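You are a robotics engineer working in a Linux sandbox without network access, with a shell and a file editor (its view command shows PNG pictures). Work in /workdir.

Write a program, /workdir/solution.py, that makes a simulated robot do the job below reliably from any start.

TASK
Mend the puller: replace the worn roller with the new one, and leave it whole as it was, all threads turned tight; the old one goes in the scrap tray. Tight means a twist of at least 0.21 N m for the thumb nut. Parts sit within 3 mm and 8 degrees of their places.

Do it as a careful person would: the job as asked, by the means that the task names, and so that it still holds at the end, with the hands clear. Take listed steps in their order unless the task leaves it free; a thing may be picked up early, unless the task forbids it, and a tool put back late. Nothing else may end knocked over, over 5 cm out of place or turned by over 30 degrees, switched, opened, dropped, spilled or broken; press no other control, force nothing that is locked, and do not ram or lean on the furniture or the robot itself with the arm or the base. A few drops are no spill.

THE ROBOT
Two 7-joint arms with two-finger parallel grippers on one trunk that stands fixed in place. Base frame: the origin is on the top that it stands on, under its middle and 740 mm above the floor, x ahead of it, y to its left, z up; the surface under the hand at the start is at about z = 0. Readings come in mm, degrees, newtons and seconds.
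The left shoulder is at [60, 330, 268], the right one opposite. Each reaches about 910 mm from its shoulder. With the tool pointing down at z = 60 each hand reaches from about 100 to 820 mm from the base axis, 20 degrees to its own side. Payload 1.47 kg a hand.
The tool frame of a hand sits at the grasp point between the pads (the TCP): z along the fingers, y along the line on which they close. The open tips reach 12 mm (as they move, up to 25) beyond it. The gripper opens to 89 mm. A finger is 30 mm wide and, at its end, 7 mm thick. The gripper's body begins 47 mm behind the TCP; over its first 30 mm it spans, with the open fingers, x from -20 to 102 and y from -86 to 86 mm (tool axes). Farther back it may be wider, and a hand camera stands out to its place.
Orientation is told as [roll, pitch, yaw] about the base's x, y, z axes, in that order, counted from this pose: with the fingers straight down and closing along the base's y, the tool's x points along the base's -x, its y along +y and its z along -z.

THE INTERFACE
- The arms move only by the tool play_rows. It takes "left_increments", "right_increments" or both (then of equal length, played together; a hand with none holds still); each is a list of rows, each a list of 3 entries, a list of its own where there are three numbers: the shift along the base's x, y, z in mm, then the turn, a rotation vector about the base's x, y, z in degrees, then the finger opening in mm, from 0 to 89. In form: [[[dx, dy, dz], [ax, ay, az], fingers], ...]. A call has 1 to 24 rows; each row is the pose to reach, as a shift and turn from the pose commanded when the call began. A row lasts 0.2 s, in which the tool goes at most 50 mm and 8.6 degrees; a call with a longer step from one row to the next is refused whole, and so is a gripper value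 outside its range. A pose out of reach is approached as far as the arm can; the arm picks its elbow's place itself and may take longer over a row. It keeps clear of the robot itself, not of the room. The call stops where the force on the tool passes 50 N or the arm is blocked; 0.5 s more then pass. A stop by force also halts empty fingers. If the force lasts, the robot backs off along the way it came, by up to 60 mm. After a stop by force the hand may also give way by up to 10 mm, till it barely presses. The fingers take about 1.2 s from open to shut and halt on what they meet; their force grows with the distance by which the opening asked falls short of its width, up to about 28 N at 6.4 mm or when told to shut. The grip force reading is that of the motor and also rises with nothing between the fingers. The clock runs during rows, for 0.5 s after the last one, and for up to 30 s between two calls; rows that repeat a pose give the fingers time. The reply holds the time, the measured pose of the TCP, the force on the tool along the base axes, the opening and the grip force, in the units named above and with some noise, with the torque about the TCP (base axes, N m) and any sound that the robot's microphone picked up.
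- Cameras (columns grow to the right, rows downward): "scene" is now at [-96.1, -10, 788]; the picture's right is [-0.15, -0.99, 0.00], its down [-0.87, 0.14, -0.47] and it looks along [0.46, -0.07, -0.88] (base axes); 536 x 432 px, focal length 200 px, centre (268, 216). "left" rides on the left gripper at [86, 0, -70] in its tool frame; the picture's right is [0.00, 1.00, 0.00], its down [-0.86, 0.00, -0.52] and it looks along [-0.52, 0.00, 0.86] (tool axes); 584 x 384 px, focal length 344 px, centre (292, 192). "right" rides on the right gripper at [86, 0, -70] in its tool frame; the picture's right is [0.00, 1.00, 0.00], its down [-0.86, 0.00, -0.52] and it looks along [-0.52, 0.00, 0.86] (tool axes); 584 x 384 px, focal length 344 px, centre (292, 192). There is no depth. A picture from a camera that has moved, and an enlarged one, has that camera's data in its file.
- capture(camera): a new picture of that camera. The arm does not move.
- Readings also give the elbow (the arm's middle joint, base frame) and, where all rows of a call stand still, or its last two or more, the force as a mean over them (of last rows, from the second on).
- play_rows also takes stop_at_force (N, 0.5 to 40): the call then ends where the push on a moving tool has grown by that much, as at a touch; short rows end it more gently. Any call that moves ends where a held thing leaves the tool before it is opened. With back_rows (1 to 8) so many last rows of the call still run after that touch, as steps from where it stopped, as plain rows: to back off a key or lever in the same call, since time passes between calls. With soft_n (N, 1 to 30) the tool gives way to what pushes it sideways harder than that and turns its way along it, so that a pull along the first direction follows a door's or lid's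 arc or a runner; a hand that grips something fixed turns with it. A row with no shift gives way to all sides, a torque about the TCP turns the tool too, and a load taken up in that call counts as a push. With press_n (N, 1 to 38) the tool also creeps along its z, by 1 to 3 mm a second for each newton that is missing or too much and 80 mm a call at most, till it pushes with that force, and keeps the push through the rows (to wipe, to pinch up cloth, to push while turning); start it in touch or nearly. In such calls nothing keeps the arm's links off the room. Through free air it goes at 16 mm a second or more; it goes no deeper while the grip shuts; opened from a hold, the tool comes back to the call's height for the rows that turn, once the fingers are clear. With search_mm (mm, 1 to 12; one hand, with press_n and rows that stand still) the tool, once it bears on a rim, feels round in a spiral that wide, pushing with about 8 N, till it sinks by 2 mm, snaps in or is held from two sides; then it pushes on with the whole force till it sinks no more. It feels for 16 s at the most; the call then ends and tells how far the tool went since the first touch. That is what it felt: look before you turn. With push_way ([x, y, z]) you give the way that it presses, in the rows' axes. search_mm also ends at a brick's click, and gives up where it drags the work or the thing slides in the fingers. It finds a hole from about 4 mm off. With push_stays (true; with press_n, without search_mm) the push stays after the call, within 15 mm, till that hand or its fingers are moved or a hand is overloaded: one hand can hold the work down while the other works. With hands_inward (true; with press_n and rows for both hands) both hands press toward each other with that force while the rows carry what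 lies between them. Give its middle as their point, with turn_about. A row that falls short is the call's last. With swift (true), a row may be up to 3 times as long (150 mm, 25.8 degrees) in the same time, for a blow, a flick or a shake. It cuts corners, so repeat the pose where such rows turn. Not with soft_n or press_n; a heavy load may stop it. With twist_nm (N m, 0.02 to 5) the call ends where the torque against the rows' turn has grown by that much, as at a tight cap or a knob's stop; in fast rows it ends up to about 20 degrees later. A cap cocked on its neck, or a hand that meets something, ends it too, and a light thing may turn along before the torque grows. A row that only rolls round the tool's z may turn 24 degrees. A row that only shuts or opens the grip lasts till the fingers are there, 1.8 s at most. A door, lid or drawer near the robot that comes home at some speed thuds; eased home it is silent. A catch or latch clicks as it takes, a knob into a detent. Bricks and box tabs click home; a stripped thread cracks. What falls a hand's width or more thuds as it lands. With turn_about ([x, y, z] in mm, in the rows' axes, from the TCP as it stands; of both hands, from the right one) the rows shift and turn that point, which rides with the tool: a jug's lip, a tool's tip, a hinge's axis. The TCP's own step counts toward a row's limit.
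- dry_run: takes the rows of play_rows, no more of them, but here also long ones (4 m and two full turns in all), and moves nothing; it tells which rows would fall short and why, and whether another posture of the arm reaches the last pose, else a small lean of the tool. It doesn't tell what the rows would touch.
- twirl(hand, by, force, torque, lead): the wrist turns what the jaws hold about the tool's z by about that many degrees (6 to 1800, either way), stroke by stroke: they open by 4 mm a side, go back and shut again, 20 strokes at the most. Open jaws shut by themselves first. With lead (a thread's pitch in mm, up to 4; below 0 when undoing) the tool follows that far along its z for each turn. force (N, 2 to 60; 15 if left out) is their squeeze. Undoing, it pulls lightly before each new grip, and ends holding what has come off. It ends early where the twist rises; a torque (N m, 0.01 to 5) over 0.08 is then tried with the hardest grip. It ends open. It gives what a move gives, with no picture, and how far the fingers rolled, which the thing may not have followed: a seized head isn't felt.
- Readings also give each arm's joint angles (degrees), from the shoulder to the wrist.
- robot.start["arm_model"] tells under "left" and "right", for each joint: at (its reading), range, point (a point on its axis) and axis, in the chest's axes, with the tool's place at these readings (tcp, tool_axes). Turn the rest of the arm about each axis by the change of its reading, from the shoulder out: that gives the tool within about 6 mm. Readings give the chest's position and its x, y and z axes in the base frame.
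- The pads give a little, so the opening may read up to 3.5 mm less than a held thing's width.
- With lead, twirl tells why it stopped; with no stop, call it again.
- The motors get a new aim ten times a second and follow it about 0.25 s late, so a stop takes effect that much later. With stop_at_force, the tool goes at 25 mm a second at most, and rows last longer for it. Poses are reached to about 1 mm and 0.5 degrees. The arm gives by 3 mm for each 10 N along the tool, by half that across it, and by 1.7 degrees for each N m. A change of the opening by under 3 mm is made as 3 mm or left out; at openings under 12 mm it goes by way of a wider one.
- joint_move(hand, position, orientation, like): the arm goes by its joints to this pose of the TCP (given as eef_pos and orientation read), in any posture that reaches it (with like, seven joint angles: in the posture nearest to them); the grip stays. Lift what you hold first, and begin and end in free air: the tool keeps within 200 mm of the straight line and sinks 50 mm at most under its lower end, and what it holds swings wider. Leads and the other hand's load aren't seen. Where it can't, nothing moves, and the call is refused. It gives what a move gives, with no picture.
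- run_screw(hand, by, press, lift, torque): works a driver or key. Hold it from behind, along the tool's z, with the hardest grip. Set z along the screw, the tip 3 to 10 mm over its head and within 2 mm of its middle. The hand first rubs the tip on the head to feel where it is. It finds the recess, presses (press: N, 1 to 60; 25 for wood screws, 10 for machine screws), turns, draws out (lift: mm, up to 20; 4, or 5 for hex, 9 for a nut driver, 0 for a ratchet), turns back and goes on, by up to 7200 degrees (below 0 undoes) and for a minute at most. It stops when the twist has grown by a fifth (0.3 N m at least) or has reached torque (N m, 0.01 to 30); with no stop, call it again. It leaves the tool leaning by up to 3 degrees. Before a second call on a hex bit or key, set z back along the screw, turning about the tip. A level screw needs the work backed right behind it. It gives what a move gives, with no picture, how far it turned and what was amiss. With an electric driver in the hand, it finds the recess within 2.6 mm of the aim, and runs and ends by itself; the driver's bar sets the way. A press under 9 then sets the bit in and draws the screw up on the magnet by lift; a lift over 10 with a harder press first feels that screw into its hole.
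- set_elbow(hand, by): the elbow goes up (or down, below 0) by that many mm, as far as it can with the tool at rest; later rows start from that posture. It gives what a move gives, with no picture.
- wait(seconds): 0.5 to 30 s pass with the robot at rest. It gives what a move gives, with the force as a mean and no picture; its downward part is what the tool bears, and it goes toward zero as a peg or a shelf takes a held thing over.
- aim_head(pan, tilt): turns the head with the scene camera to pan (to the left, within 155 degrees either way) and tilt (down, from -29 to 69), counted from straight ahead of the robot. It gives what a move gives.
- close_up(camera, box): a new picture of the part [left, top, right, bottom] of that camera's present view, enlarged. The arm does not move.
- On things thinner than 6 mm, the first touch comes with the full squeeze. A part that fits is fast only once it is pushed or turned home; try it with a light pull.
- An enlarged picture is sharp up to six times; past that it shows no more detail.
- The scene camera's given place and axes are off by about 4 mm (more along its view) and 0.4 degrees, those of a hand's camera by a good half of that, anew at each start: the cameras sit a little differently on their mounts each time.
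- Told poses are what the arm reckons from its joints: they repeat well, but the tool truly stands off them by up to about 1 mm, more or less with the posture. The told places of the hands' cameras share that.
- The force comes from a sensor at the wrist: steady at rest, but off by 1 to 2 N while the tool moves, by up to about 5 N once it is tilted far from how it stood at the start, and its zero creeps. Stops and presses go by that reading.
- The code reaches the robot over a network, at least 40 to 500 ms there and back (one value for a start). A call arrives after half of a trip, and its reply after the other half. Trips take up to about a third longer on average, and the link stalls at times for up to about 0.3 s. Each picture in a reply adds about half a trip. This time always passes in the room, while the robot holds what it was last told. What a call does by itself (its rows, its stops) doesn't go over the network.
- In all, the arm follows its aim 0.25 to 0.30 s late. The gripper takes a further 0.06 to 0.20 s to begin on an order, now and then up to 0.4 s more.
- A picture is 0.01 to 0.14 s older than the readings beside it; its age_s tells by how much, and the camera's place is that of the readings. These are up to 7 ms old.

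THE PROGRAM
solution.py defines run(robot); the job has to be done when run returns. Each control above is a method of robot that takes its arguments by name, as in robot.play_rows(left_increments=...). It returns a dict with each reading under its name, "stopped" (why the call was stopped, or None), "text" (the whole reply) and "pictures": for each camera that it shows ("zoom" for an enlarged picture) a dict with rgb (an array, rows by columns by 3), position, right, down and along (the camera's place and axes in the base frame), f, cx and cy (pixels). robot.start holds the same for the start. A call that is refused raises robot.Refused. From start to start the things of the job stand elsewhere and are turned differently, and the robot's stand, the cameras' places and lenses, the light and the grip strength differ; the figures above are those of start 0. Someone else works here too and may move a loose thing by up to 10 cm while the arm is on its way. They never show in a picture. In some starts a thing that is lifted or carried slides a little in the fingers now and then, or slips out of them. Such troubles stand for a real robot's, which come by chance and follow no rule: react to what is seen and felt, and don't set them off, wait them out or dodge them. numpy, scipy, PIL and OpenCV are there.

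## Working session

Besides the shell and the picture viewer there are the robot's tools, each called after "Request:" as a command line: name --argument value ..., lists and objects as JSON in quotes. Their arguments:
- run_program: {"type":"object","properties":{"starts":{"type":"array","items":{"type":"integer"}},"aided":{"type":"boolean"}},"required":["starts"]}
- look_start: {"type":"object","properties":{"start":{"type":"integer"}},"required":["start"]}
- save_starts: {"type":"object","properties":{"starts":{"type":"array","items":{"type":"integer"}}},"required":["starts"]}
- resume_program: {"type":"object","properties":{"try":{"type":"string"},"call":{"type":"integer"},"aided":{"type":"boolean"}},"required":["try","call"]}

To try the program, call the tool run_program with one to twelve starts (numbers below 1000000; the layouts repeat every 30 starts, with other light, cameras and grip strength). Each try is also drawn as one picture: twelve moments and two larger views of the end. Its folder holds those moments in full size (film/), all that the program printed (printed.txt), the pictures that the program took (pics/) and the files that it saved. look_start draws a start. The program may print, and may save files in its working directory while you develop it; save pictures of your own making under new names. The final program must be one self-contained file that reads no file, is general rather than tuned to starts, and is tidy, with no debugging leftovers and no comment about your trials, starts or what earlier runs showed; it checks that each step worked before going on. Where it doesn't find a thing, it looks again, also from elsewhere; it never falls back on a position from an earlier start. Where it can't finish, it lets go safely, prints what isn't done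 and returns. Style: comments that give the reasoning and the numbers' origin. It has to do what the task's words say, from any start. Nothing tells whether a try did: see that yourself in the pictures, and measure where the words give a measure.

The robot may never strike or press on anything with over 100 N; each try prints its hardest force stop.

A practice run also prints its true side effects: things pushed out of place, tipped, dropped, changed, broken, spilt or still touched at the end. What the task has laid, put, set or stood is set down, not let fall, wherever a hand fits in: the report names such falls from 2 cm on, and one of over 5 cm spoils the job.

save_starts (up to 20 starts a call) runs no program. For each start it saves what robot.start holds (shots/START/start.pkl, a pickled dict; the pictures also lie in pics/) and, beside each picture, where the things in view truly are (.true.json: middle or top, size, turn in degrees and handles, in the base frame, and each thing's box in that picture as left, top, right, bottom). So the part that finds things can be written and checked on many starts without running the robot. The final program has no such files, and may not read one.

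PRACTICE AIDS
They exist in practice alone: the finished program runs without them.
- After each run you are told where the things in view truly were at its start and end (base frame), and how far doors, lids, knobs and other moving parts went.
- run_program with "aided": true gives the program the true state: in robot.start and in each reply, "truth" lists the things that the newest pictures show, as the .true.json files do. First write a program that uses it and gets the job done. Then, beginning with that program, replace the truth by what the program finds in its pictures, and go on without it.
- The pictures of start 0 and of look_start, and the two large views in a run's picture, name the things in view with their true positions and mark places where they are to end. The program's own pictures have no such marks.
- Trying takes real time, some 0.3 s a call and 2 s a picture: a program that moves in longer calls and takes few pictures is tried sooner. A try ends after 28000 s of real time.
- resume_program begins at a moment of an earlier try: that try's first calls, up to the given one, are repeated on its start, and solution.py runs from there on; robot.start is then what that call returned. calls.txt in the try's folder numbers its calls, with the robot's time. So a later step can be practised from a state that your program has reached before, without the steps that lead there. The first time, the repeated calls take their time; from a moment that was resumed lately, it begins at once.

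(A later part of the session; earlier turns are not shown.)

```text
truly, at the start (base frame, mm): knurled roller middle [230.0, 37.0, 52.0], turned -90.0 degrees; new roller middle [119.0, 133.0, 30.0], turned -68.0 degrees; bearing bridge middle [230.0, 60.0, 89.0], turned -90.0 degrees; thumb nut middle [230.0, 132.0, 102.0], turned -90.0 degrees; thumb nut middle [230.0, -12.0, 102.0], turned -90.0 degrees; worn roller middle [230.0, 83.0, 52.0], turned -90.0 degrees; scrap tray top [260.0, -210.0, 4.0], turned -94.0 degrees; film puller leaflet middle [497.0, -73.0, 133.0], turned -80.0 degrees; scrap tray middle [260.0, -210.0, 20.0], turned -94.0 degrees
truly, at the end (base frame, mm): knurled roller middle [230.0, 37.0, 52.0], turned -90.0 degrees; new roller middle [119.0, 133.0, 30.0], turned -68.0 degrees; bearing bridge middle [230.0, 60.0, 89.0], turned -90.0 degrees; thumb nut middle [230.0, 132.0, 102.0], turned -90.0 degrees; thumb nut middle [230.0, -12.0, 102.0], turned -90.0 degrees; worn roller middle [230.0, 83.0, 52.0], turned -90.0 degrees; scrap tray top [260.0, -210.0, 4.0], turned -94.0 degrees; scrap tray middle [260.0, -210.0, 20.0], turned -94.0 degrees; film puller leaflet middle [497.0, -73.0, 133.0], turned -80.0 degrees
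0.2] M [-0.02, -0.02, 0.0] w 60.1 0.0 j7 -39.9 None ["left joints allow a turn about the tool's z of: [200.0, -260.0]"]
mv t 19.1 left [230.4, 59.9, 170.2] [-0.2, -0.2, -179.9] F [0.1, 0.0, 0.0] M [-0.01, 0.0, 0.0] w 60.1 0.1 j7 41.7 None ["left joints allow a turn about the tool's z of: [280.0, -170.0]"]
mv t 22.3 left [229.6, 59.9, 190.1] [-0.1, -0.2, -89.8] F [0.0, 0.0, -0.2] M [-0.01, 0.0, 0.0] w 60.1 0.0 j7 120.5 None ["left joints allow a turn about the tool's z of: [360.0, -80.0]"]
mv t 26.8 left [119.1, 132.6, 189.6] [-0.2, 0.0, 119.6] F [-0.4, 0.0, 0.0] M [0.0, -0.05, 0.0] w 60.1 0.0 j7 -0.1 None ["left joints allow a turn about the tool's z of: [260.0, -150.0]"]
30 every row is in reach
90 every row is in reach
150 every row is in reach
210 every row is in reach
270 every row is in reach
330 left hand would fall short: row 1, 2 (row 1: the arm would meet the robot's body; short by 0.0 mm and 16.0 degrees; another posture of the arm reaches the last pose)
mv t 28.7 left [119.4, 133.8, 140.3] [-0.2, -0.3, 120.2] F [-0.2, -0.2, -0.2] M [0.01, -0.01, 0.0] w 60.1 0.1 j7 0.4 None ["left joints allow a turn about the tool's z of: [250.0, -180.0]"]
rel t 30.1 left [119.1, 133.3, 240.3] [-0.1, -0.1, 120.2] F [0.0, 0.1, -0.1] M [-0.01, -0.01, 0.0] w 60.1 0.2 j7 0.2 None ["left joints allow a turn about the tool's z of: [260.0, -160.0]"]
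mv t 33.3 left [260.1, 520.3, 329.6] [-0.1, -0.2, 120.3] F [0.2, 0.0, -0.4] M [0.0, 0.01, 0.0] w 60.1 0.1 j7 -45.2 None ["left joints allow a turn about the tool's z of: [160.0, -360.0]"]
mv t 37.4 right [200.1, 60.7, 300.3] [-0.2, 0.0, -90.1] F [0.5, -0.4, 0.0] M [0.06, 0.07, 0.01] w 60.1 0.0 j7 -36.5 None ["right joints allow a turn about the tool's z of: [210.0, -150.0]"]
mv t 38.8 right [229.4, 59.8, 189.6] [-0.2, 0.1, -90.1] F [-0.2, -0.4, 0.1] M [0.06, -0.03, 0.01] w 60.1 0.0 j7 -35.1 None ["right joints allow a turn about the tool's z of: [220.0, -140.0]"]
mv t 42.0 right [230.5, 60.0, 169.8] [0.0, 0.0, 179.9] F [-0.2, -0.4, 0.3] M [0.05, -0.03, 0.02] w 60.1 0.1 j7 42.1 None ["right joints allow a turn about the tool's z of: [130.0, -230.0]"]
mv t 45.1 right [229.5, 60.0, 191.0] [0.2, -0.1, 89.8] F [-0.2, 0.1, 0.3] M [-0.01, -0.02, 0.01] w 60.1 0.1 j7 118.8 None ["right joints allow a turn about the tool's z of: [40.0, -320.0]"]
mv t 47.6 right [259.8, -210.9, 189.3] [0.1, -0.1, 90.1] F [-0.2, 0.0, -0.2] M [0.01, -0.03, 0.02] w 60.1 0.1 j7 88.5 None ["right joints allow a turn about the tool's z of: [70.0, -360.0]"]

start 10: the program ran to its end; ended at 51 s after 37 calls; force stops 0; side effects: none; picture: runs/013_start10/film.png
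truly, at the start (base frame, mm): knurled roller middle [280.0, -113.0, 52.0], turned -90.0 degrees; new roller middle [138.0, 65.0, 30.0], turned 122.0 degrees; bearing bridge middle [280.0, -90.0, 89.0], turned -90.0 degrees; thumb nut middle [280.0, -18.0, 102.0], turned -90.0 degrees; thumb nut middle [280.0, -162.0, 102.0], turned -90.0 degrees; worn roller middle [280.0, -67.0, 52.0], turned -90.0 degrees; scrap tray top [310.0, -360.0, 4.0], turned -94.0 degrees; scrap tray middle [310.0, -360.0, 20.0], turned -94.0 degrees; film puller leaflet middle [545.0, -56.0, 133.0], turned -74.0 degrees
truly, at the end (base frame, mm): knurled roller middle [280.0, -113.0, 52.0], turned -90.0 degrees; new roller middle [138.0, 65.0, 30.0], turned 122.0 degrees; bearing bridge middle [280.0, -90.0, 89.0], turned -90.0 degrees; thumb nut middle [280.0, -18.0, 102.0], turned -90.0 degrees; thumb nut middle [280.0, -162.0, 102.0], turned -90.0 degrees; worn roller middle [280.0, -67.0, 52.0], turned -90.0 degrees; scrap tray top [310.0, -360.0, 4.0], turned -94.0 degrees; scrap tray middle [310.0, -360.0, 20.0], turned -94.0 degrees; film puller leaflet middle [545.0, -56.0, 133.0], turned -74.0 degrees
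.1] M [0.03, -0.04, 0.01] w 60.0 0.1 j7 -19.1 None ["left joints allow a turn about the tool's z of: [190.0, -200.0]"]
mv t 23.2 left [279.8, -90.1, 169.8] [-0.3, 0.0, 179.9] F [0.2, -0.3, 0.3] M [0.06, 0.03, 0.0] w 60.0 0.0 j7 68.9 None ["left joints allow a turn about the tool's z of: [280.0, -110.0]"]
mv t 26.3 left [280.1, -90.1, 190.7] [-0.1, -0.2, -89.9] F [-0.2, -0.3, -0.1] M [0.05, -0.03, 0.0] w 60.0 0.2 j7 155.2 None ["left joints allow a turn about the tool's z of: [360.0, -20.0]"]
mv t 30.8 left [138.3, 65.2, 189.2] [-0.1, 0.1, 119.5] F [0.0, -0.3, 0.2] M [0.05, -0.01, 0.0] w 60.0 0.1 j7 -1.1 None ["left joints allow a turn about the tool's z of: [250.0, -230.0]"]
30 every row is in reach
90 every row is in reach
150 every row is in reach
210 every row is in reach
270 every row is in reach
330 left hand would fall short: row 2 (row 2: the arm would meet the robot's body; short by 14.0 mm and 0.0 degrees; another posture of the arm reaches the last pose)
mv t 32.2 left [137.4, 64.7, 140.3] [-0.2, -0.1, 120.1] F [-0.3, -0.1, 0.3] M [0.03, -0.04, 0.0] w 60.0 0.0 j7 -0.4 None ["left joints allow a turn about the tool's z of: [240.0, -210.0]"]
rel t 33.5 left [137.6, 64.7, 240.9] [-0.1, 0.2, 120.1] F [-0.1, -0.2, 0.1] M [0.04, -0.02, 0.0] w 60.0 0.1 j7 -0.4 None ["left joints allow a turn about the tool's z of: [250.0, -230.0]"]
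mv t 36.9 left [259.3, 520.9, 329.5] [0.0, 0.3, 120.0] F [0.0, 0.0, 0.4] M [0.02, -0.02, 0.0] w 60.0 0.1 j7 -52.7 None ["left joints allow a turn about the tool's z of: [170.0, -360.0]"]
mv t 40.2 right [249.4, -89.5, 300.3] [-0.2, 0.2, -90.1] F [-0.1, -0.1, -0.1] M [0.01, -0.02, 0.0] w 60.0 0.0 j7 -49.2 None ["right joints allow a turn about the tool's z of: [260.0, -210.0]"]
mv t 41.6 right [279.8, -90.5, 189.8] [0.0, 0.0, -90.2] F [-0.1, -0.1, 0.0] M [0.01, -0.02, 0.01] w 60.0 0.0 j7 -51.0 None ["right joints allow a turn about the tool's z of: [260.0, -190.0]"]
mv t 44.7 right [280.7, -89.9, 170.2] [0.2, -0.1, -179.8] F [-0.2, -0.1, 0.0] M [0.01, -0.04, 0.01] w 60.0 0.0 j7 30.0 None ["right joints allow a turn about the tool's z of: [170.0, -270.0]"]
mv t 47.8 right [279.8, -89.6, 189.7] [0.0, 0.0, 89.7] F [0.0, -0.1, -0.3] M [0.01, 0.0, 0.0] w 60.0 0.2 j7 108.9 None ["right joints allow a turn about the tool's z of: [80.0, -360.0]"]
mv t 50.9 right [309.8, -359.4, 189.8] [0.1, 0.1, 90.4] F [-0.2, 0.0, -0.1] M [0.01, -0.04, 0.01] w 60.0 0.1 j7 72.3 None ["right joints allow a turn about the tool's z of: [160.0, -330.0]"]

start 12: the program ran to its end; ended at 50 s after 36 calls; force stops 0; side effects: none; picture: runs/013_start12/film.png
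truly, at the start (base frame, mm): knurled roller middle [330.0, -63.0, 52.0], turned -90.0 degrees; new roller middle [435.0, -41.0, 30.0], turned -122.0 degrees; bearing bridge middle [330.0, -40.0, 89.0], turned -90.0 degrees; thumb nut middle [330.0, 32.0, 102.0], turned -90.0 degrees; thumb nut middle [330.0, -112.0, 102.0], turned -90.0 degrees; worn roller middle [330.0, -17.0, 52.0], turned -90.0 degrees; scrap tray top [360.0, -310.0, 4.0], turned -94.0 degrees; scrap tray middle [360.0, -310.0, 20.0], turned -94.0 degrees; film puller leaflet middle [650.0, 32.0, 133.0], turned -90.0 degrees
truly, at the end (base frame, mm): knurled roller middle [330.0, -63.0, 52.0], turned -90.0 degrees; new roller middle [435.0, -41.0, 30.0], turned -122.0 degrees; bearing bridge middle [330.0, -40.0, 89.0], turned -90.0 degrees; thumb nut middle [330.0, 32.0, 102.0], turned -90.0 degrees; thumb nut middle [330.0, -112.0, 102.0], turned -90.0 degrees; worn roller middle [330.0, -17.0, 52.0], turned -90.0 degrees; scrap tray top [360.0, -310.0, 4.0], turned -94.0 degrees; scrap tray middle [360.0, -310.0, 20.0], turned -94.0 degrees
one ["left joints allow a turn about the tool's z of: [140.0, -250.0]"]
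mv t 17.8 left [329.6, -40.3, 190.2] [0.0, -0.1, 90.2] F [0.3, 0.0, 0.3] M [0.01, 0.05, 0.01] w 60.0 0.0 j7 -35.7 None ["left joints allow a turn about the tool's z of: [130.0, -210.0]"]
mv t 20.8 left [329.8, -40.1, 169.2] [0.1, -0.1, 179.8] F [0.0, -0.1, 0.3] M [0.02, 0.0, 0.01] w 60.0 0.1 j7 54.6 None ["left joints allow a turn about the tool's z of: [230.0, -120.0]"]
mv t 23.9 left [329.6, -39.8, 191.1] [0.2, -0.1, -90.1] F [0.1, 0.1, 0.2] M [-0.01, 0.02, 0.01] w 60.0 0.0 j7 143.9 None ["left joints allow a turn about the tool's z of: [310.0, -30.0]"]
mv t 28.4 left [435.6, -40.9, 189.1] [0.1, -0.2, 120.2] F [0.1, 0.0, 0.1] M [-0.01, 0.01, 0.0] w 60.0 0.1 j7 -6.6 None ["left joints allow a turn about the tool's z of: [200.0, -190.0]"]
30 every row is in reach
90 every row is in reach
150 every row is in reach
210 every row is in reach
270 every row is in reach
330 every row is in reach
mv t 29.8 left [434.4, -41.2, 140.7] [0.0, -0.1, 119.8] F [-0.1, -0.1, 0.1] M [0.02, -0.02, 0.01] w 60.0 0.0 j7 -4.6 None ["left joints allow a turn about the tool's z of: [200.0, -190.0]"]
rel t 31.1 left [434.1, -40.7, 240.4] [-0.1, 0.0, 119.8] F [0.1, 0.0, -0.2] M [0.01, 0.0, 0.0] w 60.0 0.1 j7 -8.8 None ["left joints allow a turn about the tool's z of: [200.0, -190.0]"]
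mv t 35.2 left [259.9, 519.6, 330.0] [0.0, 0.2, 120.2] F [0.2, -0.1, 0.0] M [0.01, 0.03, 0.01] w 60.0 0.0 j7 -88.6 None ["left joints allow a turn about the tool's z of: [170.0, -360.0]"]
mv t 39.5 right [299.8, -41.0, 300.4] [0.0, -0.1, -90.0] F [-0.1, 0.0, 0.0] M [-0.01, -0.01, 0.01] w 60.0 0.0 j7 -42.0 None ["right joints allow a turn about the tool's z of: [260.0, -140.0]"]
mv t 41.7 right [330.0, -38.7, 190.0] [0.0, -0.1, -90.0] F [0.0, 0.4, 0.1] M [-0.07, 0.0, 0.01] w 60.0 0.1 j7 -44.0 None ["right joints allow a turn about the tool's z of: [220.0, -130.0]"]
mv t 44.8 right [330.0, -40.6, 169.4] [0.1, -0.1, -179.9] F [0.2, 0.1, 0.1] M [-0.01, 0.02, 0.01] w 60.0 0.0 j7 44.3 None ["right joints allow a turn about the tool's z of: [130.0, -220.0]"]
mv t 47.9 right [329.5, -40.2, 191.1] [-0.1, -0.2, 90.1] F [-0.2, 0.1, -0.2] M [-0.02, -0.02, 0.0] w 60.0 0.0 j7 132.7 None ["right joints allow a turn about the tool's z of: [40.0, -310.0]"]
mv t 50.3 right [360.1, -310.0, 189.4] [-0.1, -0.2, 90.0] F [-0.2, 0.3, -0.2] M [-0.04, -0.02, 0.01] w 60.0 0.1 j7 97.0 None ["right joints allow a turn about the tool's z of: [140.0, -330.0]"]

start 16: the program ran to its end; ended at 46 s after 36 calls; force stops 0; side effects: none; picture: runs/013_start16/film.png
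truly, at the start (base frame, mm): knurled roller middle [280.0, 87.0, 52.0], turned -90.0 degrees; new roller middle [154.0, 236.0, 30.0], turned -115.0 degrees; bearing bridge middle [280.0, 110.0, 89.0], turned -90.0 degrees; thumb nut middle [280.0, 182.0, 102.0], turned -90.0 degrees; thumb nut middle [280.0, 38.0, 102.0], turned -90.0 degrees; worn roller middle [280.0, 133.0, 52.0], turned -90.0 degrees; scrap tray top [310.0, -160.0, 4.0], turned -94.0 degrees; film puller leaflet middle [533.0, 168.0, 133.0], turned -109.0 degrees; scrap tray middle [310.0, -160.0, 20.0], turned -94.0 degrees
truly, at the end (base frame, mm): knurled roller middle [280.0, 87.0, 52.0], turned -90.0 degrees; new roller middle [154.0, 236.0, 30.0], turned -115.0 degrees; bearing bridge middle [280.0, 110.0, 89.0], turned -90.0 degrees; thumb nut middle [280.0, 182.0, 102.0], turned -90.0 degrees; thumb nut middle [280.0, 38.0, 102.0], turned -90.0 degrees; worn roller middle [280.0, 133.0, 52.0], turned -90.0 degrees; scrap tray top [310.0, -160.0, 4.0], turned -94.0 degrees; scrap tray middle [310.0, -160.0, 20.0], turned -94.0 degrees; film puller leaflet middle [533.0, 168.0, 133.0], turned -109.0 degrees
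ow 2: joint 2, 4 at its end (1 is at the shoulder); short by 54.0 mm and 0.0 degrees; another posture of the arm reaches the last pose)
150 left hand would fall short: row 2 (row 2: joint 2, 4 at its end (1 is at the shoulder); short by 54.0 mm and 0.0 degrees; another posture of the arm reaches the last pose)
210 left hand would fall short: row 2 (row 2: the arm would meet the robot's body; short by 121.0 mm and 0.0 degrees; no clear posture reaches the last pose from here; it does with the tool turned by [13.0, 7.0, 0.0] degrees about the base axes)
270 left hand would fall short: row 1, 2 (row 1: the arm would meet the robot's body; short by 0.0 mm and 58.0 degrees; another posture of the arm reaches the last pose)
330 left hand would fall short: row 1, 2 (row 1: the arm would meet the robot's body; short by 0.0 mm and 117.0 degrees; no clear posture reaches the last pose from here; it does with the tool turned by [15.0, 26.0, 0.0] degrees about the base axes)
mv t 27.7 left [154.8, 235.3, 140.2] [-0.3, -0.2, 119.8] F [0.1, -0.2, -0.5] M [0.02, 0.01, 0.01] w 59.9 0.0 j7 -25.5 None ["left joints allow a turn about the tool's z of: [50.0, -60.0]"]
rel t 29.0 left [154.0, 235.2, 240.0] [-0.2, -0.1, 119.9] F [0.0, 0.3, -0.8] M [-0.05, 0.0, 0.0] w 59.9 0.1 j7 -26.7 None ["left joints allow a turn about the tool's z of: [50.0, -80.0]"]
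mv t 31.6 left [260.1, 520.3, 329.9] [-0.1, -0.1, 119.9] F [0.3, 0.0, -0.3] M [-0.01, 0.04, 0.01] w 59.9 0.1 j7 -61.2 None ["left joints allow a turn about the tool's z of: [160.0, -360.0]"]
mv t 36.1 right [249.7, 109.9, 301.2] [0.0, -0.1, -89.9] F [0.6, -0.3, 0.2] M [0.05, 0.08, -0.01] w 59.9 0.1 j7 -36.2 None ["right joints allow a turn about the tool's z of: [170.0, -190.0]"]
mv t 37.5 right [280.3, 109.4, 188.7] [-0.1, -0.2, -89.9] F [0.6, 0.0, -0.3] M [-0.01, 0.07, 0.0] w 59.9 0.0 j7 -44.3 None ["right joints allow a turn about the tool's z of: [170.0, -140.0]"]
mv t 40.6 right [280.6, 110.3, 170.8] [-0.1, 0.1, 179.9] F [0.4, -0.3, -0.2] M [0.03, 0.06, 0.0] w 59.9 0.0 j7 32.3 None ["right joints allow a turn about the tool's z of: [80.0, -230.0]"]
mv t 43.8 right [279.2, 110.5, 190.2] [-0.1, -0.1, 89.7] F [-0.5, 0.0, 0.1] M [-0.01, -0.07, -0.01] w 59.9 0.2 j7 115.6 None ["right joints allow a turn about the tool's z of: [0.0, -320.0]"]
mv t 46.1 right [309.8, -160.5, 189.4] [-0.1, -0.3, 89.9] F [0.4, 0.0, 0.0] M [0.01, 0.06, 0.0] w 59.9 0.1 j7 84.9 None ["right joints allow a turn about the tool's z of: [100.0, -360.0]"]

start 21: the program ran to its end; ended at 49 s after 36 calls; force stops 0; side effects: none; picture: runs/013_start21/film.png
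truly, at the start (base frame, mm): knurled roller middle [330.0, 87.0, 52.0], turned -90.0 degrees; new roller middle [255.0, 229.0, 30.0], turned -33.0 degrees; bearing bridge middle [330.0, 110.0, 89.0], turned -90.0 degrees; thumb nut middle [330.0, 182.0, 102.0], turned -90.0 degrees; thumb nut middle [330.0, 38.0, 102.0], turned -90.0 degrees; worn roller middle [330.0, 133.0, 52.0], turned -90.0 degrees; scrap tray top [360.0, -160.0, 4.0], turned -94.0 degrees; film puller leaflet middle [604.0, 50.0, 133.0], turned -73.0 degrees; scrap tray middle [360.0, -160.0, 20.0], turned -94.0 degrees
truly, at the end (base frame, mm): knurled roller middle [330.0, 87.0, 52.0], turned -90.0 degrees; new roller middle [255.0, 229.0, 30.0], turned -33.0 degrees; bearing bridge middle [330.0, 110.0, 89.0], turned -90.0 degrees; thumb nut middle [330.0, 182.0, 102.0], turned -90.0 degrees; thumb nut middle [330.0, 38.0, 102.0], turned -90.0 degrees; worn roller middle [330.0, 133.0, 52.0], turned -90.0 degrees; scrap tray top [360.0, -160.0, 4.0], turned -94.0 degrees; scrap tray middle [360.0, -160.0, 20.0], turned -94.0 degrees; film puller leaflet middle [604.0, 50.0, 133.0], turned -73.0 degrees
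0.1 j7 -49.7 None ["left joints allow a turn about the tool's z of: [200.0, -270.0]"]
mv t 16.5 left [330.4, 110.4, 190.5] [-0.1, -0.2, 89.8] F [0.0, -0.1, 0.4] M [0.01, 0.0, 0.0] w 60.0 0.0 j7 -52.2 None ["left joints allow a turn about the tool's z of: [130.0, -270.0]"]
mv t 20.4 left [330.1, 108.4, 169.0] [0.1, -0.2, 179.8] F [0.0, 0.0, 0.1] M [-0.01, 0.01, 0.0] w 60.0 0.1 j7 32.9 None ["left joints allow a turn about the tool's z of: [220.0, -180.0]"]
mv t 23.5 left [330.0, 110.3, 190.4] [0.0, -0.2, -89.7] F [0.0, -0.3, 0.5] M [0.04, 0.01, 0.01] w 60.0 0.1 j7 116.8 None ["left joints allow a turn about the tool's z of: [360.0, -90.0]"]
mv t 28.0 left [254.9, 229.0, 189.1] [-0.1, 0.1, 119.8] F [0.5, -0.7, -0.1] M [0.09, 0.07, -0.02] w 60.0 0.1 j7 -25.6 None ["left joints allow a turn about the tool's z of: [210.0, -260.0]"]
30 every row is in reach
90 every row is in reach
150 every row is in reach
210 every row is in reach
270 every row is in reach
330 every row is in reach
mv t 29.6 left [254.8, 228.8, 141.0] [-0.2, -0.1, 119.9] F [0.1, 0.0, 0.0] M [0.0, 0.03, 0.0] w 60.0 0.1 j7 -24.7 None ["left joints allow a turn about the tool's z of: [200.0, -260.0]"]
rel t 30.9 left [254.9, 229.3, 240.8] [-0.1, 0.1, 119.9] F [-0.2, -0.1, 0.1] M [0.01, -0.03, -0.01] w 60.0 0.0 j7 -25.3 None ["left joints allow a turn about the tool's z of: [230.0, -260.0]"]
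mv t 33.3 left [259.5, 520.6, 329.6] [0.1, 0.2, 120.0] F [-0.1, 0.1, 0.1] M [-0.01, 0.0, 0.0] w 60.0 0.1 j7 -61.0 None ["left joints allow a turn about the tool's z of: [170.0, -360.0]"]
mv t 38.4 right [300.7, 109.5, 299.8] [0.0, -0.1, -90.2] F [0.1, 0.0, 0.1] M [0.0, 0.01, 0.0] w 60.0 0.0 j7 -51.5 None ["right joints allow a turn about the tool's z of: [190.0, -140.0]"]
mv t 40.5 right [329.5, 110.8, 190.2] [0.0, -0.1, -89.8] F [0.1, 0.0, 0.3] M [0.0, 0.01, 0.01] w 60.0 0.1 j7 -58.0 None ["right joints allow a turn about the tool's z of: [160.0, -130.0]"]
mv t 43.6 right [329.2, 110.1, 170.6] [0.1, 0.1, 179.8] F [0.0, 0.1, 0.2] M [-0.01, -0.01, 0.0] w 60.0 0.0 j7 22.5 None ["right joints allow a turn about the tool's z of: [60.0, -220.0]"]
mv t 46.8 right [330.3, 110.0, 189.5] [-0.2, 0.1, 90.0] F [0.1, 0.0, 0.0] M [0.0, 0.02, 0.0] w 60.0 0.1 j7 108.3 None ["right joints allow a turn about the tool's z of: [0.0, -310.0]"]
mv t 49.0 right [359.7, -161.0, 190.2] [0.0, -0.1, 90.1] F [-0.1, 0.1, 0.0] M [-0.01, -0.02, 0.0] w 60.0 0.1 j7 75.4 None ["right joints allow a turn about the tool's z of: [30.0, -290.0]"]

start 22: the program ran to its end; ended at 53 s after 36 calls; force stops 0; side effects: none; picture: runs/013_start22/film.png
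truly, at the start (base frame, mm): knurled roller middle [280.0, -13.0, 52.0], turned -90.0 degrees; new roller middle [276.0, 210.0, 30.0], turned -101.0 degrees; bearing bridge middle [280.0, 10.0, 89.0], turned -90.0 degrees; thumb nut middle [280.0, 82.0, 102.0], turned -90.0 degrees; thumb nut middle [280.0, -62.0, 102.0], turned -90.0 degrees; worn roller middle [280.0, 33.0, 52.0], turned -90.0 degrees; scrap tray top [310.0, -260.0, 4.0], turned -94.0 degrees; film puller leaflet middle [483.0, 62.0, 133.0], turned -96.0 degrees; scrap tray middle [310.0, -260.0, 20.0], turned -94.0 degrees
truly, at the end (base frame, mm): knurled roller middle [280.0, -13.0, 52.0], turned -90.0 degrees; new roller middle [276.0, 210.0, 30.0], turned -101.0 degrees; bearing bridge middle [280.0, 10.0, 89.0], turned -90.0 degrees; thumb nut middle [280.0, 82.0, 102.0], turned -90.0 degrees; thumb nut middle [280.0, -62.0, 102.0], turned -90.0 degrees; worn roller middle [280.0, 33.0, 52.0], turned -90.0 degrees; scrap tray top [310.0, -260.0, 4.0], turned -94.0 degrees; scrap tray middle [310.0, -260.0, 20.0], turned -94.0 degrees; film puller leaflet middle [483.0, 62.0, 133.0], turned -96.0 degrees
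w 60.0 0.0 j7 -47.7 None ["left joints allow a turn about the tool's z of: [140.0, -220.0]"]
mv t 17.1 left [279.2, 9.5, 190.2] [0.0, 0.1, 89.8] F [0.1, -0.6, 0.5] M [0.06, 0.0, -0.01] w 60.0 0.0 j7 -47.4 None ["left joints allow a turn about the tool's z of: [130.0, -250.0]"]
mv t 20.5 left [280.4, 10.2, 169.8] [0.0, 0.2, -179.7] F [0.0, -0.2, 0.0] M [0.03, 0.02, 0.0] w 60.0 0.0 j7 34.1 None ["left joints allow a turn about the tool's z of: [220.0, -160.0]"]
mv t 24.0 left [279.6, 9.6, 190.1] [0.2, 0.1, -90.3] F [0.3, -0.2, 0.3] M [0.02, 0.04, 0.01] w 60.0 0.0 j7 110.2 None ["left joints allow a turn about the tool's z of: [310.0, -70.0]"]
mv t 29.5 left [276.4, 209.1, 190.5] [0.0, 0.3, 120.1] F [0.2, -0.4, 0.1] M [0.05, 0.03, 0.01] w 60.0 0.0 j7 -42.1 None ["left joints allow a turn about the tool's z of: [210.0, -260.0]"]
30 every row is in reach
90 every row is in reach
150 every row is in reach
210 every row is in reach
270 every row is in reach
330 every row is in reach
mv t 31.9 left [275.8, 210.3, 139.6] [0.0, 0.2, 120.1] F [0.6, -0.4, 0.3] M [0.07, 0.08, 0.01] w 60.0 0.1 j7 -42.1 None ["left joints allow a turn about the tool's z of: [200.0, -260.0]"]
rel t 33.4 left [275.8, 210.7, 239.3] [-0.1, 0.0, 120.1] F [0.3, -0.4, -0.1] M [0.06, 0.04, 0.0] w 60.0 0.0 j7 -42.2 None ["left joints allow a turn about the tool's z of: [230.0, -240.0]"]
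mv t 36.1 left [259.3, 520.4, 330.4] [0.1, 0.1, 120.1] F [0.1, -0.3, 0.0] M [0.06, 0.01, 0.0] w 60.0 0.0 j7 -81.0 None ["left joints allow a turn about the tool's z of: [160.0, -360.0]"]
mv t 40.7 right [249.9, 9.2, 300.1] [-0.2, 0.0, -90.1] F [-0.1, 0.0, 0.1] M [0.02, -0.02, 0.01] w 60.0 0.0 j7 -39.0 None ["right joints allow a turn about the tool's z of: [250.0, -140.0]"]
mv t 43.0 right [280.3, 11.4, 190.1] [-0.2, 0.0, -90.1] F [0.0, 0.1, 0.3] M [0.0, 0.0, 0.01] w 60.0 0.2 j7 -38.8 None ["right joints allow a turn about the tool's z of: [250.0, -140.0]"]
mv t 46.3 right [279.7, 9.3, 170.1] [0.0, -0.2, 180.0] F [0.1, 0.2, -0.2] M [-0.02, 0.01, 0.01] w 60.0 0.2 j7 49.6 None ["right joints allow a turn about the tool's z of: [160.0, -230.0]"]
mv t 49.6 right [280.6, 10.5, 190.4] [-0.1, 0.1, 90.0] F [0.6, 0.5, 0.0] M [-0.03, 0.07, 0.01] w 60.0 0.0 j7 133.4 None ["right joints allow a turn about the tool's z of: [70.0, -320.0]"]
mv t 52.2 right [308.9, -261.2, 189.6] [-0.1, -0.2, 90.2] F [0.1, 0.2, 0.0] M [-0.02, 0.01, 0.0] w 60.0 0.0 j7 92.8 None ["right joints allow a turn about the tool's z of: [110.0, -350.0]"]

start 25: the program ran to its end; ended at 50 s after 36 calls; force stops 0; side effects: none; picture: runs/013_start25/film.png
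truly, at the start (base frame, mm): knurled roller middle [330.0, -13.0, 52.0], turned -90.0 degrees; new roller middle [213.0, 221.0, 30.0], turned 155.0 degrees; bearing bridge middle [330.0, 10.0, 89.0], turned -90.0 degrees; thumb nut middle [330.0, 82.0, 102.0], turned -90.0 degrees; thumb nut middle [330.0, -62.0, 102.0], turned -90.0 degrees; worn roller middle [330.0, 33.0, 52.0], turned -90.0 degrees; scrap tray top [360.0, -260.0, 4.0], turned -94.0 degrees; film puller leaflet middle [493.0, 113.0, 133.0], turned -85.0 degrees; scrap tray middle [360.0, -260.0, 20.0], turned -94.0 degrees
truly, at the end (base frame, mm): knurled roller middle [330.0, -13.0, 52.0], turned -90.0 degrees; new roller middle [213.0, 221.0, 30.0], turned 155.0 degrees; bearing bridge middle [330.0, 10.0, 89.0], turned -90.0 degrees; thumb nut middle [330.0, 82.0, 102.0], turned -90.0 degrees; thumb nut middle [330.0, -62.0, 102.0], turned -90.0 degrees; worn roller middle [330.0, 33.0, 52.0], turned -90.0 degrees; scrap tray top [360.0, -260.0, 4.0], turned -94.0 degrees; scrap tray middle [360.0, -260.0, 20.0], turned -94.0 degrees; film puller leaflet middle [493.0, 113.0, 133.0], turned -85.0 degrees
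 M [0.04, 0.03, 0.0] w 59.8 0.0 j7 -42.5 None ["left joints allow a turn about the tool's z of: [130.0, -220.0]"]
mv t 20.1 left [329.6, 10.2, 169.7] [-0.1, -0.2, 180.0] F [0.6, -0.1, 0.1] M [0.02, 0.08, -0.01] w 59.8 0.0 j7 47.4 None ["left joints allow a turn about the tool's z of: [220.0, -130.0]"]
mv t 23.5 left [330.7, 10.4, 190.2] [0.0, -0.1, -90.0] F [-0.1, 0.1, 0.1] M [-0.01, -0.01, 0.0] w 59.8 0.1 j7 135.9 None ["left joints allow a turn about the tool's z of: [310.0, -40.0]"]
mv t 28.3 left [212.2, 220.9, 189.3] [-0.2, 0.0, 120.1] F [0.1, 0.0, 0.1] M [0.01, 0.02, -0.01] w 59.8 0.1 j7 -14.8 None ["left joints allow a turn about the tool's z of: [220.0, -190.0]"]
30 every row is in reach
90 every row is in reach
150 every row is in reach
210 every row is in reach
270 every row is in reach
330 left hand would fall short: row 2 (row 2: the arm would meet the robot's body; short by 34.0 mm and 0.0 degrees; another posture of the arm reaches the last pose)
mv t 30.7 left [213.5, 220.7, 140.7] [-0.1, -0.1, 120.1] F [0.1, -0.3, 0.1] M [0.05, 0.02, -0.01] w 59.8 0.0 j7 -15.2 None ["left joints allow a turn about the tool's z of: [210.0, -230.0]"]
rel t 32.2 left [213.3, 220.7, 240.6] [-0.2, 0.1, 120.1] F [0.3, -0.1, -0.2] M [0.02, 0.03, -0.02] w 59.8 0.0 j7 -14.8 None ["left joints allow a turn about the tool's z of: [240.0, -210.0]"]
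mv t 35.0 left [260.3, 520.6, 329.8] [-0.1, 0.1, 120.1] F [0.3, 0.1, 0.2] M [-0.01, 0.04, -0.01] w 59.8 0.0 j7 -52.4 None ["left joints allow a turn about the tool's z of: [160.0, -360.0]"]
mv t 39.0 right [300.0, 11.1, 300.2] [-0.2, 0.0, -90.0] F [0.0, 0.1, -0.1] M [-0.02, -0.01, 0.0] w 59.8 0.0 j7 -40.0 None ["right joints allow a turn about the tool's z of: [250.0, -140.0]"]
mv t 40.6 right [329.9, 9.5, 189.8] [-0.3, 0.0, -90.0] F [-0.2, 0.1, -0.3] M [-0.01, -0.04, 0.01] w 59.8 0.1 j7 -40.5 None ["right joints allow a turn about the tool's z of: [210.0, -130.0]"]
mv t 43.9 right [330.2, 9.5, 170.0] [-0.2, 0.0, 179.9] F [-0.1, -0.2, 0.0] M [0.02, -0.01, 0.0] w 59.8 0.2 j7 50.0 None ["right joints allow a turn about the tool's z of: [120.0, -220.0]"]
mv t 47.3 right [329.8, 10.5, 190.4] [-0.2, -0.1, 89.8] F [-0.3, 0.0, 0.0] M [0.0, -0.04, -0.01] w 59.8 0.1 j7 139.5 None ["right joints allow a turn about the tool's z of: [30.0, -310.0]"]
mv t 49.9 right [359.5, -260.8, 189.2] [-0.2, -0.2, 90.0] F [0.0, 0.0, 0.0] M [0.0, 0.0, -0.01] w 59.8 0.2 j7 100.2 None ["right joints allow a turn about the tool's z of: [130.0, -340.0]"]

start 27: the program ran to its end; ended at 55 s after 36 calls; force stops 0; side effects: none; picture: runs/013_start27/film.png
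truly, at the start (base frame, mm): knurled roller middle [330.0, -13.0, 52.0], turned -90.0 degrees; new roller middle [230.0, 68.0, 30.0], turned -116.0 degrees; bearing bridge middle [330.0, 10.0, 89.0], turned -90.0 degrees; thumb nut middle [330.0, 82.0, 102.0], turned -90.0 degrees; thumb nut middle [330.0, -62.0, 102.0], turned -90.0 degrees; worn roller middle [330.0, 33.0, 52.0], turned -90.0 degrees; scrap tray top [360.0, -260.0, 4.0], turned -94.0 degrees; film puller leaflet middle [539.0, 77.0, 133.0], turned -74.0 degrees; scrap tray middle [360.0, -260.0, 20.0], turned -94.0 degrees
truly, at the end (base frame, mm): knurled roller middle [330.0, -13.0, 52.0], turned -90.0 degrees; new roller middle [230.0, 68.0, 30.0], turned -116.0 degrees; bearing bridge middle [330.0, 10.0, 89.0], turned -90.0 degrees; thumb nut middle [330.0, 82.0, 102.0], turned -90.0 degrees; thumb nut middle [330.0, -62.0, 102.0], turned -90.0 degrees; worn roller middle [330.0, 33.0, 52.0], turned -90.0 degrees; scrap tray top [360.0, -260.0, 4.0], turned -94.0 degrees; scrap tray middle [360.0, -260.0, 20.0], turned -94.0 degrees; film puller leaflet middle [539.0, 77.0, 133.0], turned -74.0 degrees
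 j7 -44.1 None ["left joints allow a turn about the tool's z of: [130.0, -260.0]"]
mv t 19.3 left [330.0, 9.1, 189.5] [0.0, 0.1, 90.0] F [-0.1, 0.4, 0.0] M [-0.05, -0.02, 0.0] w 60.1 0.1 j7 -43.6 None ["left joints allow a turn about the tool's z of: [130.0, -260.0]"]
mv t 22.8 left [329.8, 9.8, 170.6] [0.1, -0.2, 179.8] F [0.1, 0.2, 0.1] M [-0.03, 0.01, 0.0] w 60.1 0.0 j7 45.9 None ["left joints allow a turn about the tool's z of: [220.0, -130.0]"]
mv t 26.3 left [329.8, 10.6, 190.1] [0.1, -0.1, -90.0] F [0.0, 0.3, -0.1] M [-0.06, 0.0, 0.01] w 60.1 0.0 j7 133.9 None ["left joints allow a turn about the tool's z of: [310.0, -80.0]"]
mv t 31.2 left [230.1, 67.6, 190.3] [0.0, -0.1, 120.0] F [-0.2, 0.2, 0.0] M [-0.04, -0.03, 0.0] w 60.1 0.1 j7 -11.6 None ["left joints allow a turn about the tool's z of: [230.0, -230.0]"]
30 every row is in reach
90 every row is in reach
150 every row is in reach
210 every row is in reach
270 every row is in reach
330 every row is in reach
mv t 34.0 left [230.4, 67.8, 139.8] [0.1, -0.3, 120.1] F [-0.1, 0.2, -0.1] M [-0.03, -0.03, 0.01] w 60.1 0.1 j7 -11.3 None ["left joints allow a turn about the tool's z of: [220.0, -230.0]"]
rel t 35.8 left [229.8, 68.6, 239.5] [0.1, -0.1, 120.1] F [-0.1, 0.0, -0.2] M [0.0, -0.02, 0.01] w 60.1 0.0 j7 -11.7 None ["left joints allow a turn about the tool's z of: [240.0, -230.0]"]
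mv t 39.5 left [259.5, 519.8, 329.8] [0.1, 0.0, 120.2] F [-0.2, 0.2, 0.0] M [-0.05, -0.03, 0.01] w 60.1 0.1 j7 -64.5 None ["left joints allow a turn about the tool's z of: [160.0, -360.0]"]
mv t 43.5 right [299.6, 10.8, 300.3] [-0.4, 0.0, -90.2] F [0.3, 0.1, -0.1] M [-0.02, 0.05, 0.0] w 60.1 0.0 j7 -38.6 None ["right joints allow a turn about the tool's z of: [220.0, -140.0]"]
mv t 45.1 right [330.3, 8.6, 189.5] [0.0, 0.0, -90.2] F [-0.1, 0.1, 0.0] M [-0.02, 0.0, 0.01] w 60.1 0.0 j7 -39.7 None ["right joints allow a turn about the tool's z of: [210.0, -130.0]"]
mv t 48.6 right [330.2, 10.6, 170.3] [0.1, -0.1, -179.7] F [0.0, 0.1, 0.1] M [-0.02, 0.01, 0.0] w 60.1 0.1 j7 50.4 None ["right joints allow a turn about the tool's z of: [120.0, -220.0]"]
mv t 52.1 right [329.3, 10.5, 190.1] [-0.1, 0.0, 89.8] F [0.0, 0.1, -0.2] M [-0.02, 0.01, 0.0] w 60.1 0.1 j7 140.1 None ["right joints allow a turn about the tool's z of: [30.0, -310.0]"]
mv t 54.8 right [360.3, -260.8, 189.8] [0.0, -0.2, 89.9] F [0.1, -0.1, 0.2] M [0.01, 0.03, 0.0] w 60.1 0.1 j7 103.5 None ["right joints allow a turn about the tool's z of: [130.0, -340.0]"]

start 29: the program ran to its end; ended at 50 s after 36 calls; force stops 0; side effects: none; picture: runs/013_start29/film.png
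truly, at the start (base frame, mm): knurled roller middle [230.0, -13.0, 52.0], turned -90.0 degrees; new roller middle [122.0, 80.0, 30.0], turned 156.0 degrees; bearing bridge middle [230.0, 10.0, 89.0], turned -90.0 degrees; thumb nut middle [230.0, 82.0, 102.0], turned -90.0 degrees; thumb nut middle [230.0, -62.0, 102.0], turned -90.0 degrees; worn roller middle [230.0, 33.0, 52.0], turned -90.0 degrees; scrap tray top [260.0, -260.0, 4.0], turned -94.0 degrees; film puller leaflet middle [509.0, 6.0, 133.0], turned -105.0 degrees; scrap tray middle [260.0, -260.0, 20.0], turned -94.0 degrees
truly, at the end (base frame, mm): knurled roller middle [230.0, -13.0, 52.0], turned -90.0 degrees; new roller middle [122.0, 80.0, 30.0], turned 156.0 degrees; bearing bridge middle [230.0, 10.0, 89.0], turned -90.0 degrees; thumb nut middle [230.0, 82.0, 102.0], turned -90.0 degrees; thumb nut middle [230.0, -62.0, 102.0], turned -90.0 degrees; worn roller middle [230.0, 33.0, 52.0], turned -90.0 degrees; scrap tray top [260.0, -260.0, 4.0], turned -94.0 degrees; scrap tray middle [260.0, -260.0, 20.0], turned -94.0 degrees; film puller leaflet middle [509.0, 6.0, 133.0], turned -105.0 degrees
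[-0.3, 0.1, 0.3] M [-0.02, -0.05, 0.0] w 60.0 0.0 j7 -40.7 None ["left joints allow a turn about the tool's z of: [140.0, -250.0]"]
mv t 19.6 left [230.8, 10.2, 170.3] [0.0, -0.2, 179.6] F [-0.5, 0.2, -0.1] M [-0.03, -0.07, 0.0] w 60.0 0.2 j7 41.0 None ["left joints allow a turn about the tool's z of: [230.0, -160.0]"]
mv t 22.8 left [229.8, 9.8, 190.6] [0.2, -0.2, -89.7] F [-0.5, -0.1, -0.2] M [0.01, -0.08, 0.01] w 60.0 0.0 j7 119.2 None ["left joints allow a turn about the tool's z of: [320.0, -70.0]"]
mv t 27.4 left [122.2, 80.7, 189.3] [0.2, 0.2, 119.7] F [-0.1, 0.0, -0.1] M [0.0, -0.02, 0.01] w 60.0 0.0 j7 -5.7 None ["left joints allow a turn about the tool's z of: [260.0, -230.0]"]
30 every row is in reach
90 every row is in reach
150 every row is in reach
210 every row is in reach
270 every row is in reach
330 left hand would fall short: row 2 (row 2: the arm would meet the robot's body; short by 44.0 mm and 0.0 degrees; another posture of the arm reaches the last pose)
mv t 29.2 left [121.5, 80.1, 140.1] [0.2, 0.1, 119.9] F [0.1, 0.0, 0.4] M [-0.01, 0.02, 0.01] w 60.0 0.1 j7 -5.6 None ["left joints allow a turn about the tool's z of: [250.0, -210.0]"]
rel t 30.8 left [122.3, 79.0, 239.9] [0.0, 0.0, 120.0] F [0.0, -0.3, -0.2] M [0.02, 0.0, 0.0] w 60.0 0.1 j7 -4.7 None ["left joints allow a turn about the tool's z of: [260.0, -230.0]"]
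mv t 34.2 left [259.7, 520.5, 330.1] [0.1, 0.1, 120.0] F [-0.1, -0.2, 0.1] M [0.03, -0.02, 0.01] w 60.0 0.1 j7 -55.8 None ["left joints allow a turn about the tool's z of: [160.0, -360.0]"]
mv t 38.8 right [200.6, 8.5, 300.5] [0.1, 0.0, -90.2] F [0.3, 0.1, -0.1] M [-0.01, 0.03, 0.0] w 60.0 0.0 j7 -31.7 None ["right joints allow a turn about the tool's z of: [250.0, -150.0]"]
mv t 41.2 right [230.0, 11.4, 190.4] [0.0, -0.1, -89.7] F [0.2, 0.1, -0.3] M [-0.02, 0.02, 0.0] w 60.0 0.1 j7 -33.4 None ["right joints allow a turn about the tool's z of: [250.0, -150.0]"]
mv t 44.4 right [229.4, 10.3, 169.7] [0.1, -0.1, 179.8] F [0.1, 0.1, -0.2] M [-0.01, 0.02, 0.01] w 60.0 0.1 j7 53.8 None ["right joints allow a turn about the tool's z of: [160.0, -240.0]"]
mv t 47.6 right [230.2, 9.6, 190.0] [0.1, -0.2, 89.8] F [0.0, -0.1, -0.3] M [0.01, 0.01, 0.0] w 60.0 0.0 j7 136.4 None ["right joints allow a turn about the tool's z of: [70.0, -330.0]"]
mv t 50.0 right [259.3, -260.7, 189.8] [0.0, -0.4, 90.1] F [0.2, 0.0, -0.1] M [0.01, 0.03, -0.01] w 60.0 0.1 j7 98.7 None ["right joints allow a turn about the tool's z of: [100.0, -350.0]"]
```

```bash
cd /workdir; ls runs; grep -h -A3 "^[0-9]" runs/*_start3/printed.txt | cut -c1-400 | head -40;  grep -h -A1 "^[0-9]" runs/*_start16/printed.txt | cut -c1-400 | head -20
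```

```text
003_start0
004_start0
005_start0
006_start0
007_start0
008_start0
009_start0
010_start0
011_start0
012_start0
013_start1
013_start10
013_start12
013_start16
013_start2
013_start21
013_start22
013_start25
013_start27
013_start29
013_start3
013_start7
30 left hand would fall short: row 2 (row 2: the arm would meet the robot's body; short by 33.0 mm and 0.0 degrees; no clear posture reaches the last pose from here; it does with the tool turned by [-13.0, -7.0, 0.0] degrees about the base axes)
90 every row is in reach
150 every row is in reach
210 every row is in reach
270 every row is in reach
330 left hand would fall short: row 2 (row 2: joint 2, 7 at its end (1 is at the shoulder); short by 47.0 mm and 0.0 degrees; another posture of the arm reaches the last pose)
mv t 34.5 left [74.5, 83.0, 140.0] [-0.1, -0.1, 120.0] F [0.1, 0.3, -0.1] M [-0.04, 0.01, 0.01] w 59.8 0.0 j7 -2.6 None ["left joints allow a turn about the tool's z of: [260.0, -210.0]"]
rel t 35.9 left [74.2, 83.2, 239.9] [0.0, 0.1, 120.1] F [0.1, -0.1, -0.3] M [0.01, 0.02, 0.01] w 59.8 0.1 j7 -2.0 None ["left joints allow a turn about the tool's z of: [260.0, -230.0]"]
mv t 39.4 left [260.6, 519.7, 330.2] [0.2, 0.0, 120.0] F [0.0, -0.1, -0.1] M [0.02, -0.02, 0.01] w 59.8 0.0 j7 -51.0 None ["left joints allow a turn about the tool's z of: [160.0, -360.0]"]
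30 left hand would fall short: row 1, 2 (row 1: the arm would meet the robot's body; short by 0.0 mm and 30.0 degrees; no clear posture reaches the last pose from here; it does with the tool turned by [4.0, 14.0, 0.0] degrees about the base axes)
90 left hand would fall short: row 2 (row 2: joint 2, 4 at its end (1 is at the shoulder); short by 54.0 mm and 0.0 degrees; another posture of the arm reaches the last pose)
150 left hand would fall short: row 2 (row 2: joint 2, 4 at its end (1 is at the shoulder); short by 54.0 mm and 0.0 degrees; another posture of the arm reaches the last pose)
210 left hand would fall short: row 2 (row 2: the arm would meet the robot's body; short by 121.0 mm and 0.0 degrees; no clear posture reaches the last pose from here; it does with the tool turned by [13.0, 7.0, 0.0] degrees about the base axes)
270 left hand would fall short: row 1, 2 (row 1: the arm would meet the robot's body; short by 0.0 mm and 58.0 degrees; another posture of the arm reaches the last pose)
330 left hand would fall short: row 1, 2 (row 1: the arm would meet the robot's body; short by 0.0 mm and 117.0 degrees; no clear posture reaches the last pose from here; it does with the tool turned by [15.0, 26.0, 0.0] degrees about the base axes)
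mv t 27.7 left [154.8, 235.3, 140.2] [-0.3, -0.2, 119.8] F [0.1, -0.2, -0.5] M [0.02, 0.01, 0.01] w 59.9 0.0 j7 -25.5 None ["left joints allow a turn about the tool's z of: [50.0, -60.0]"]
```

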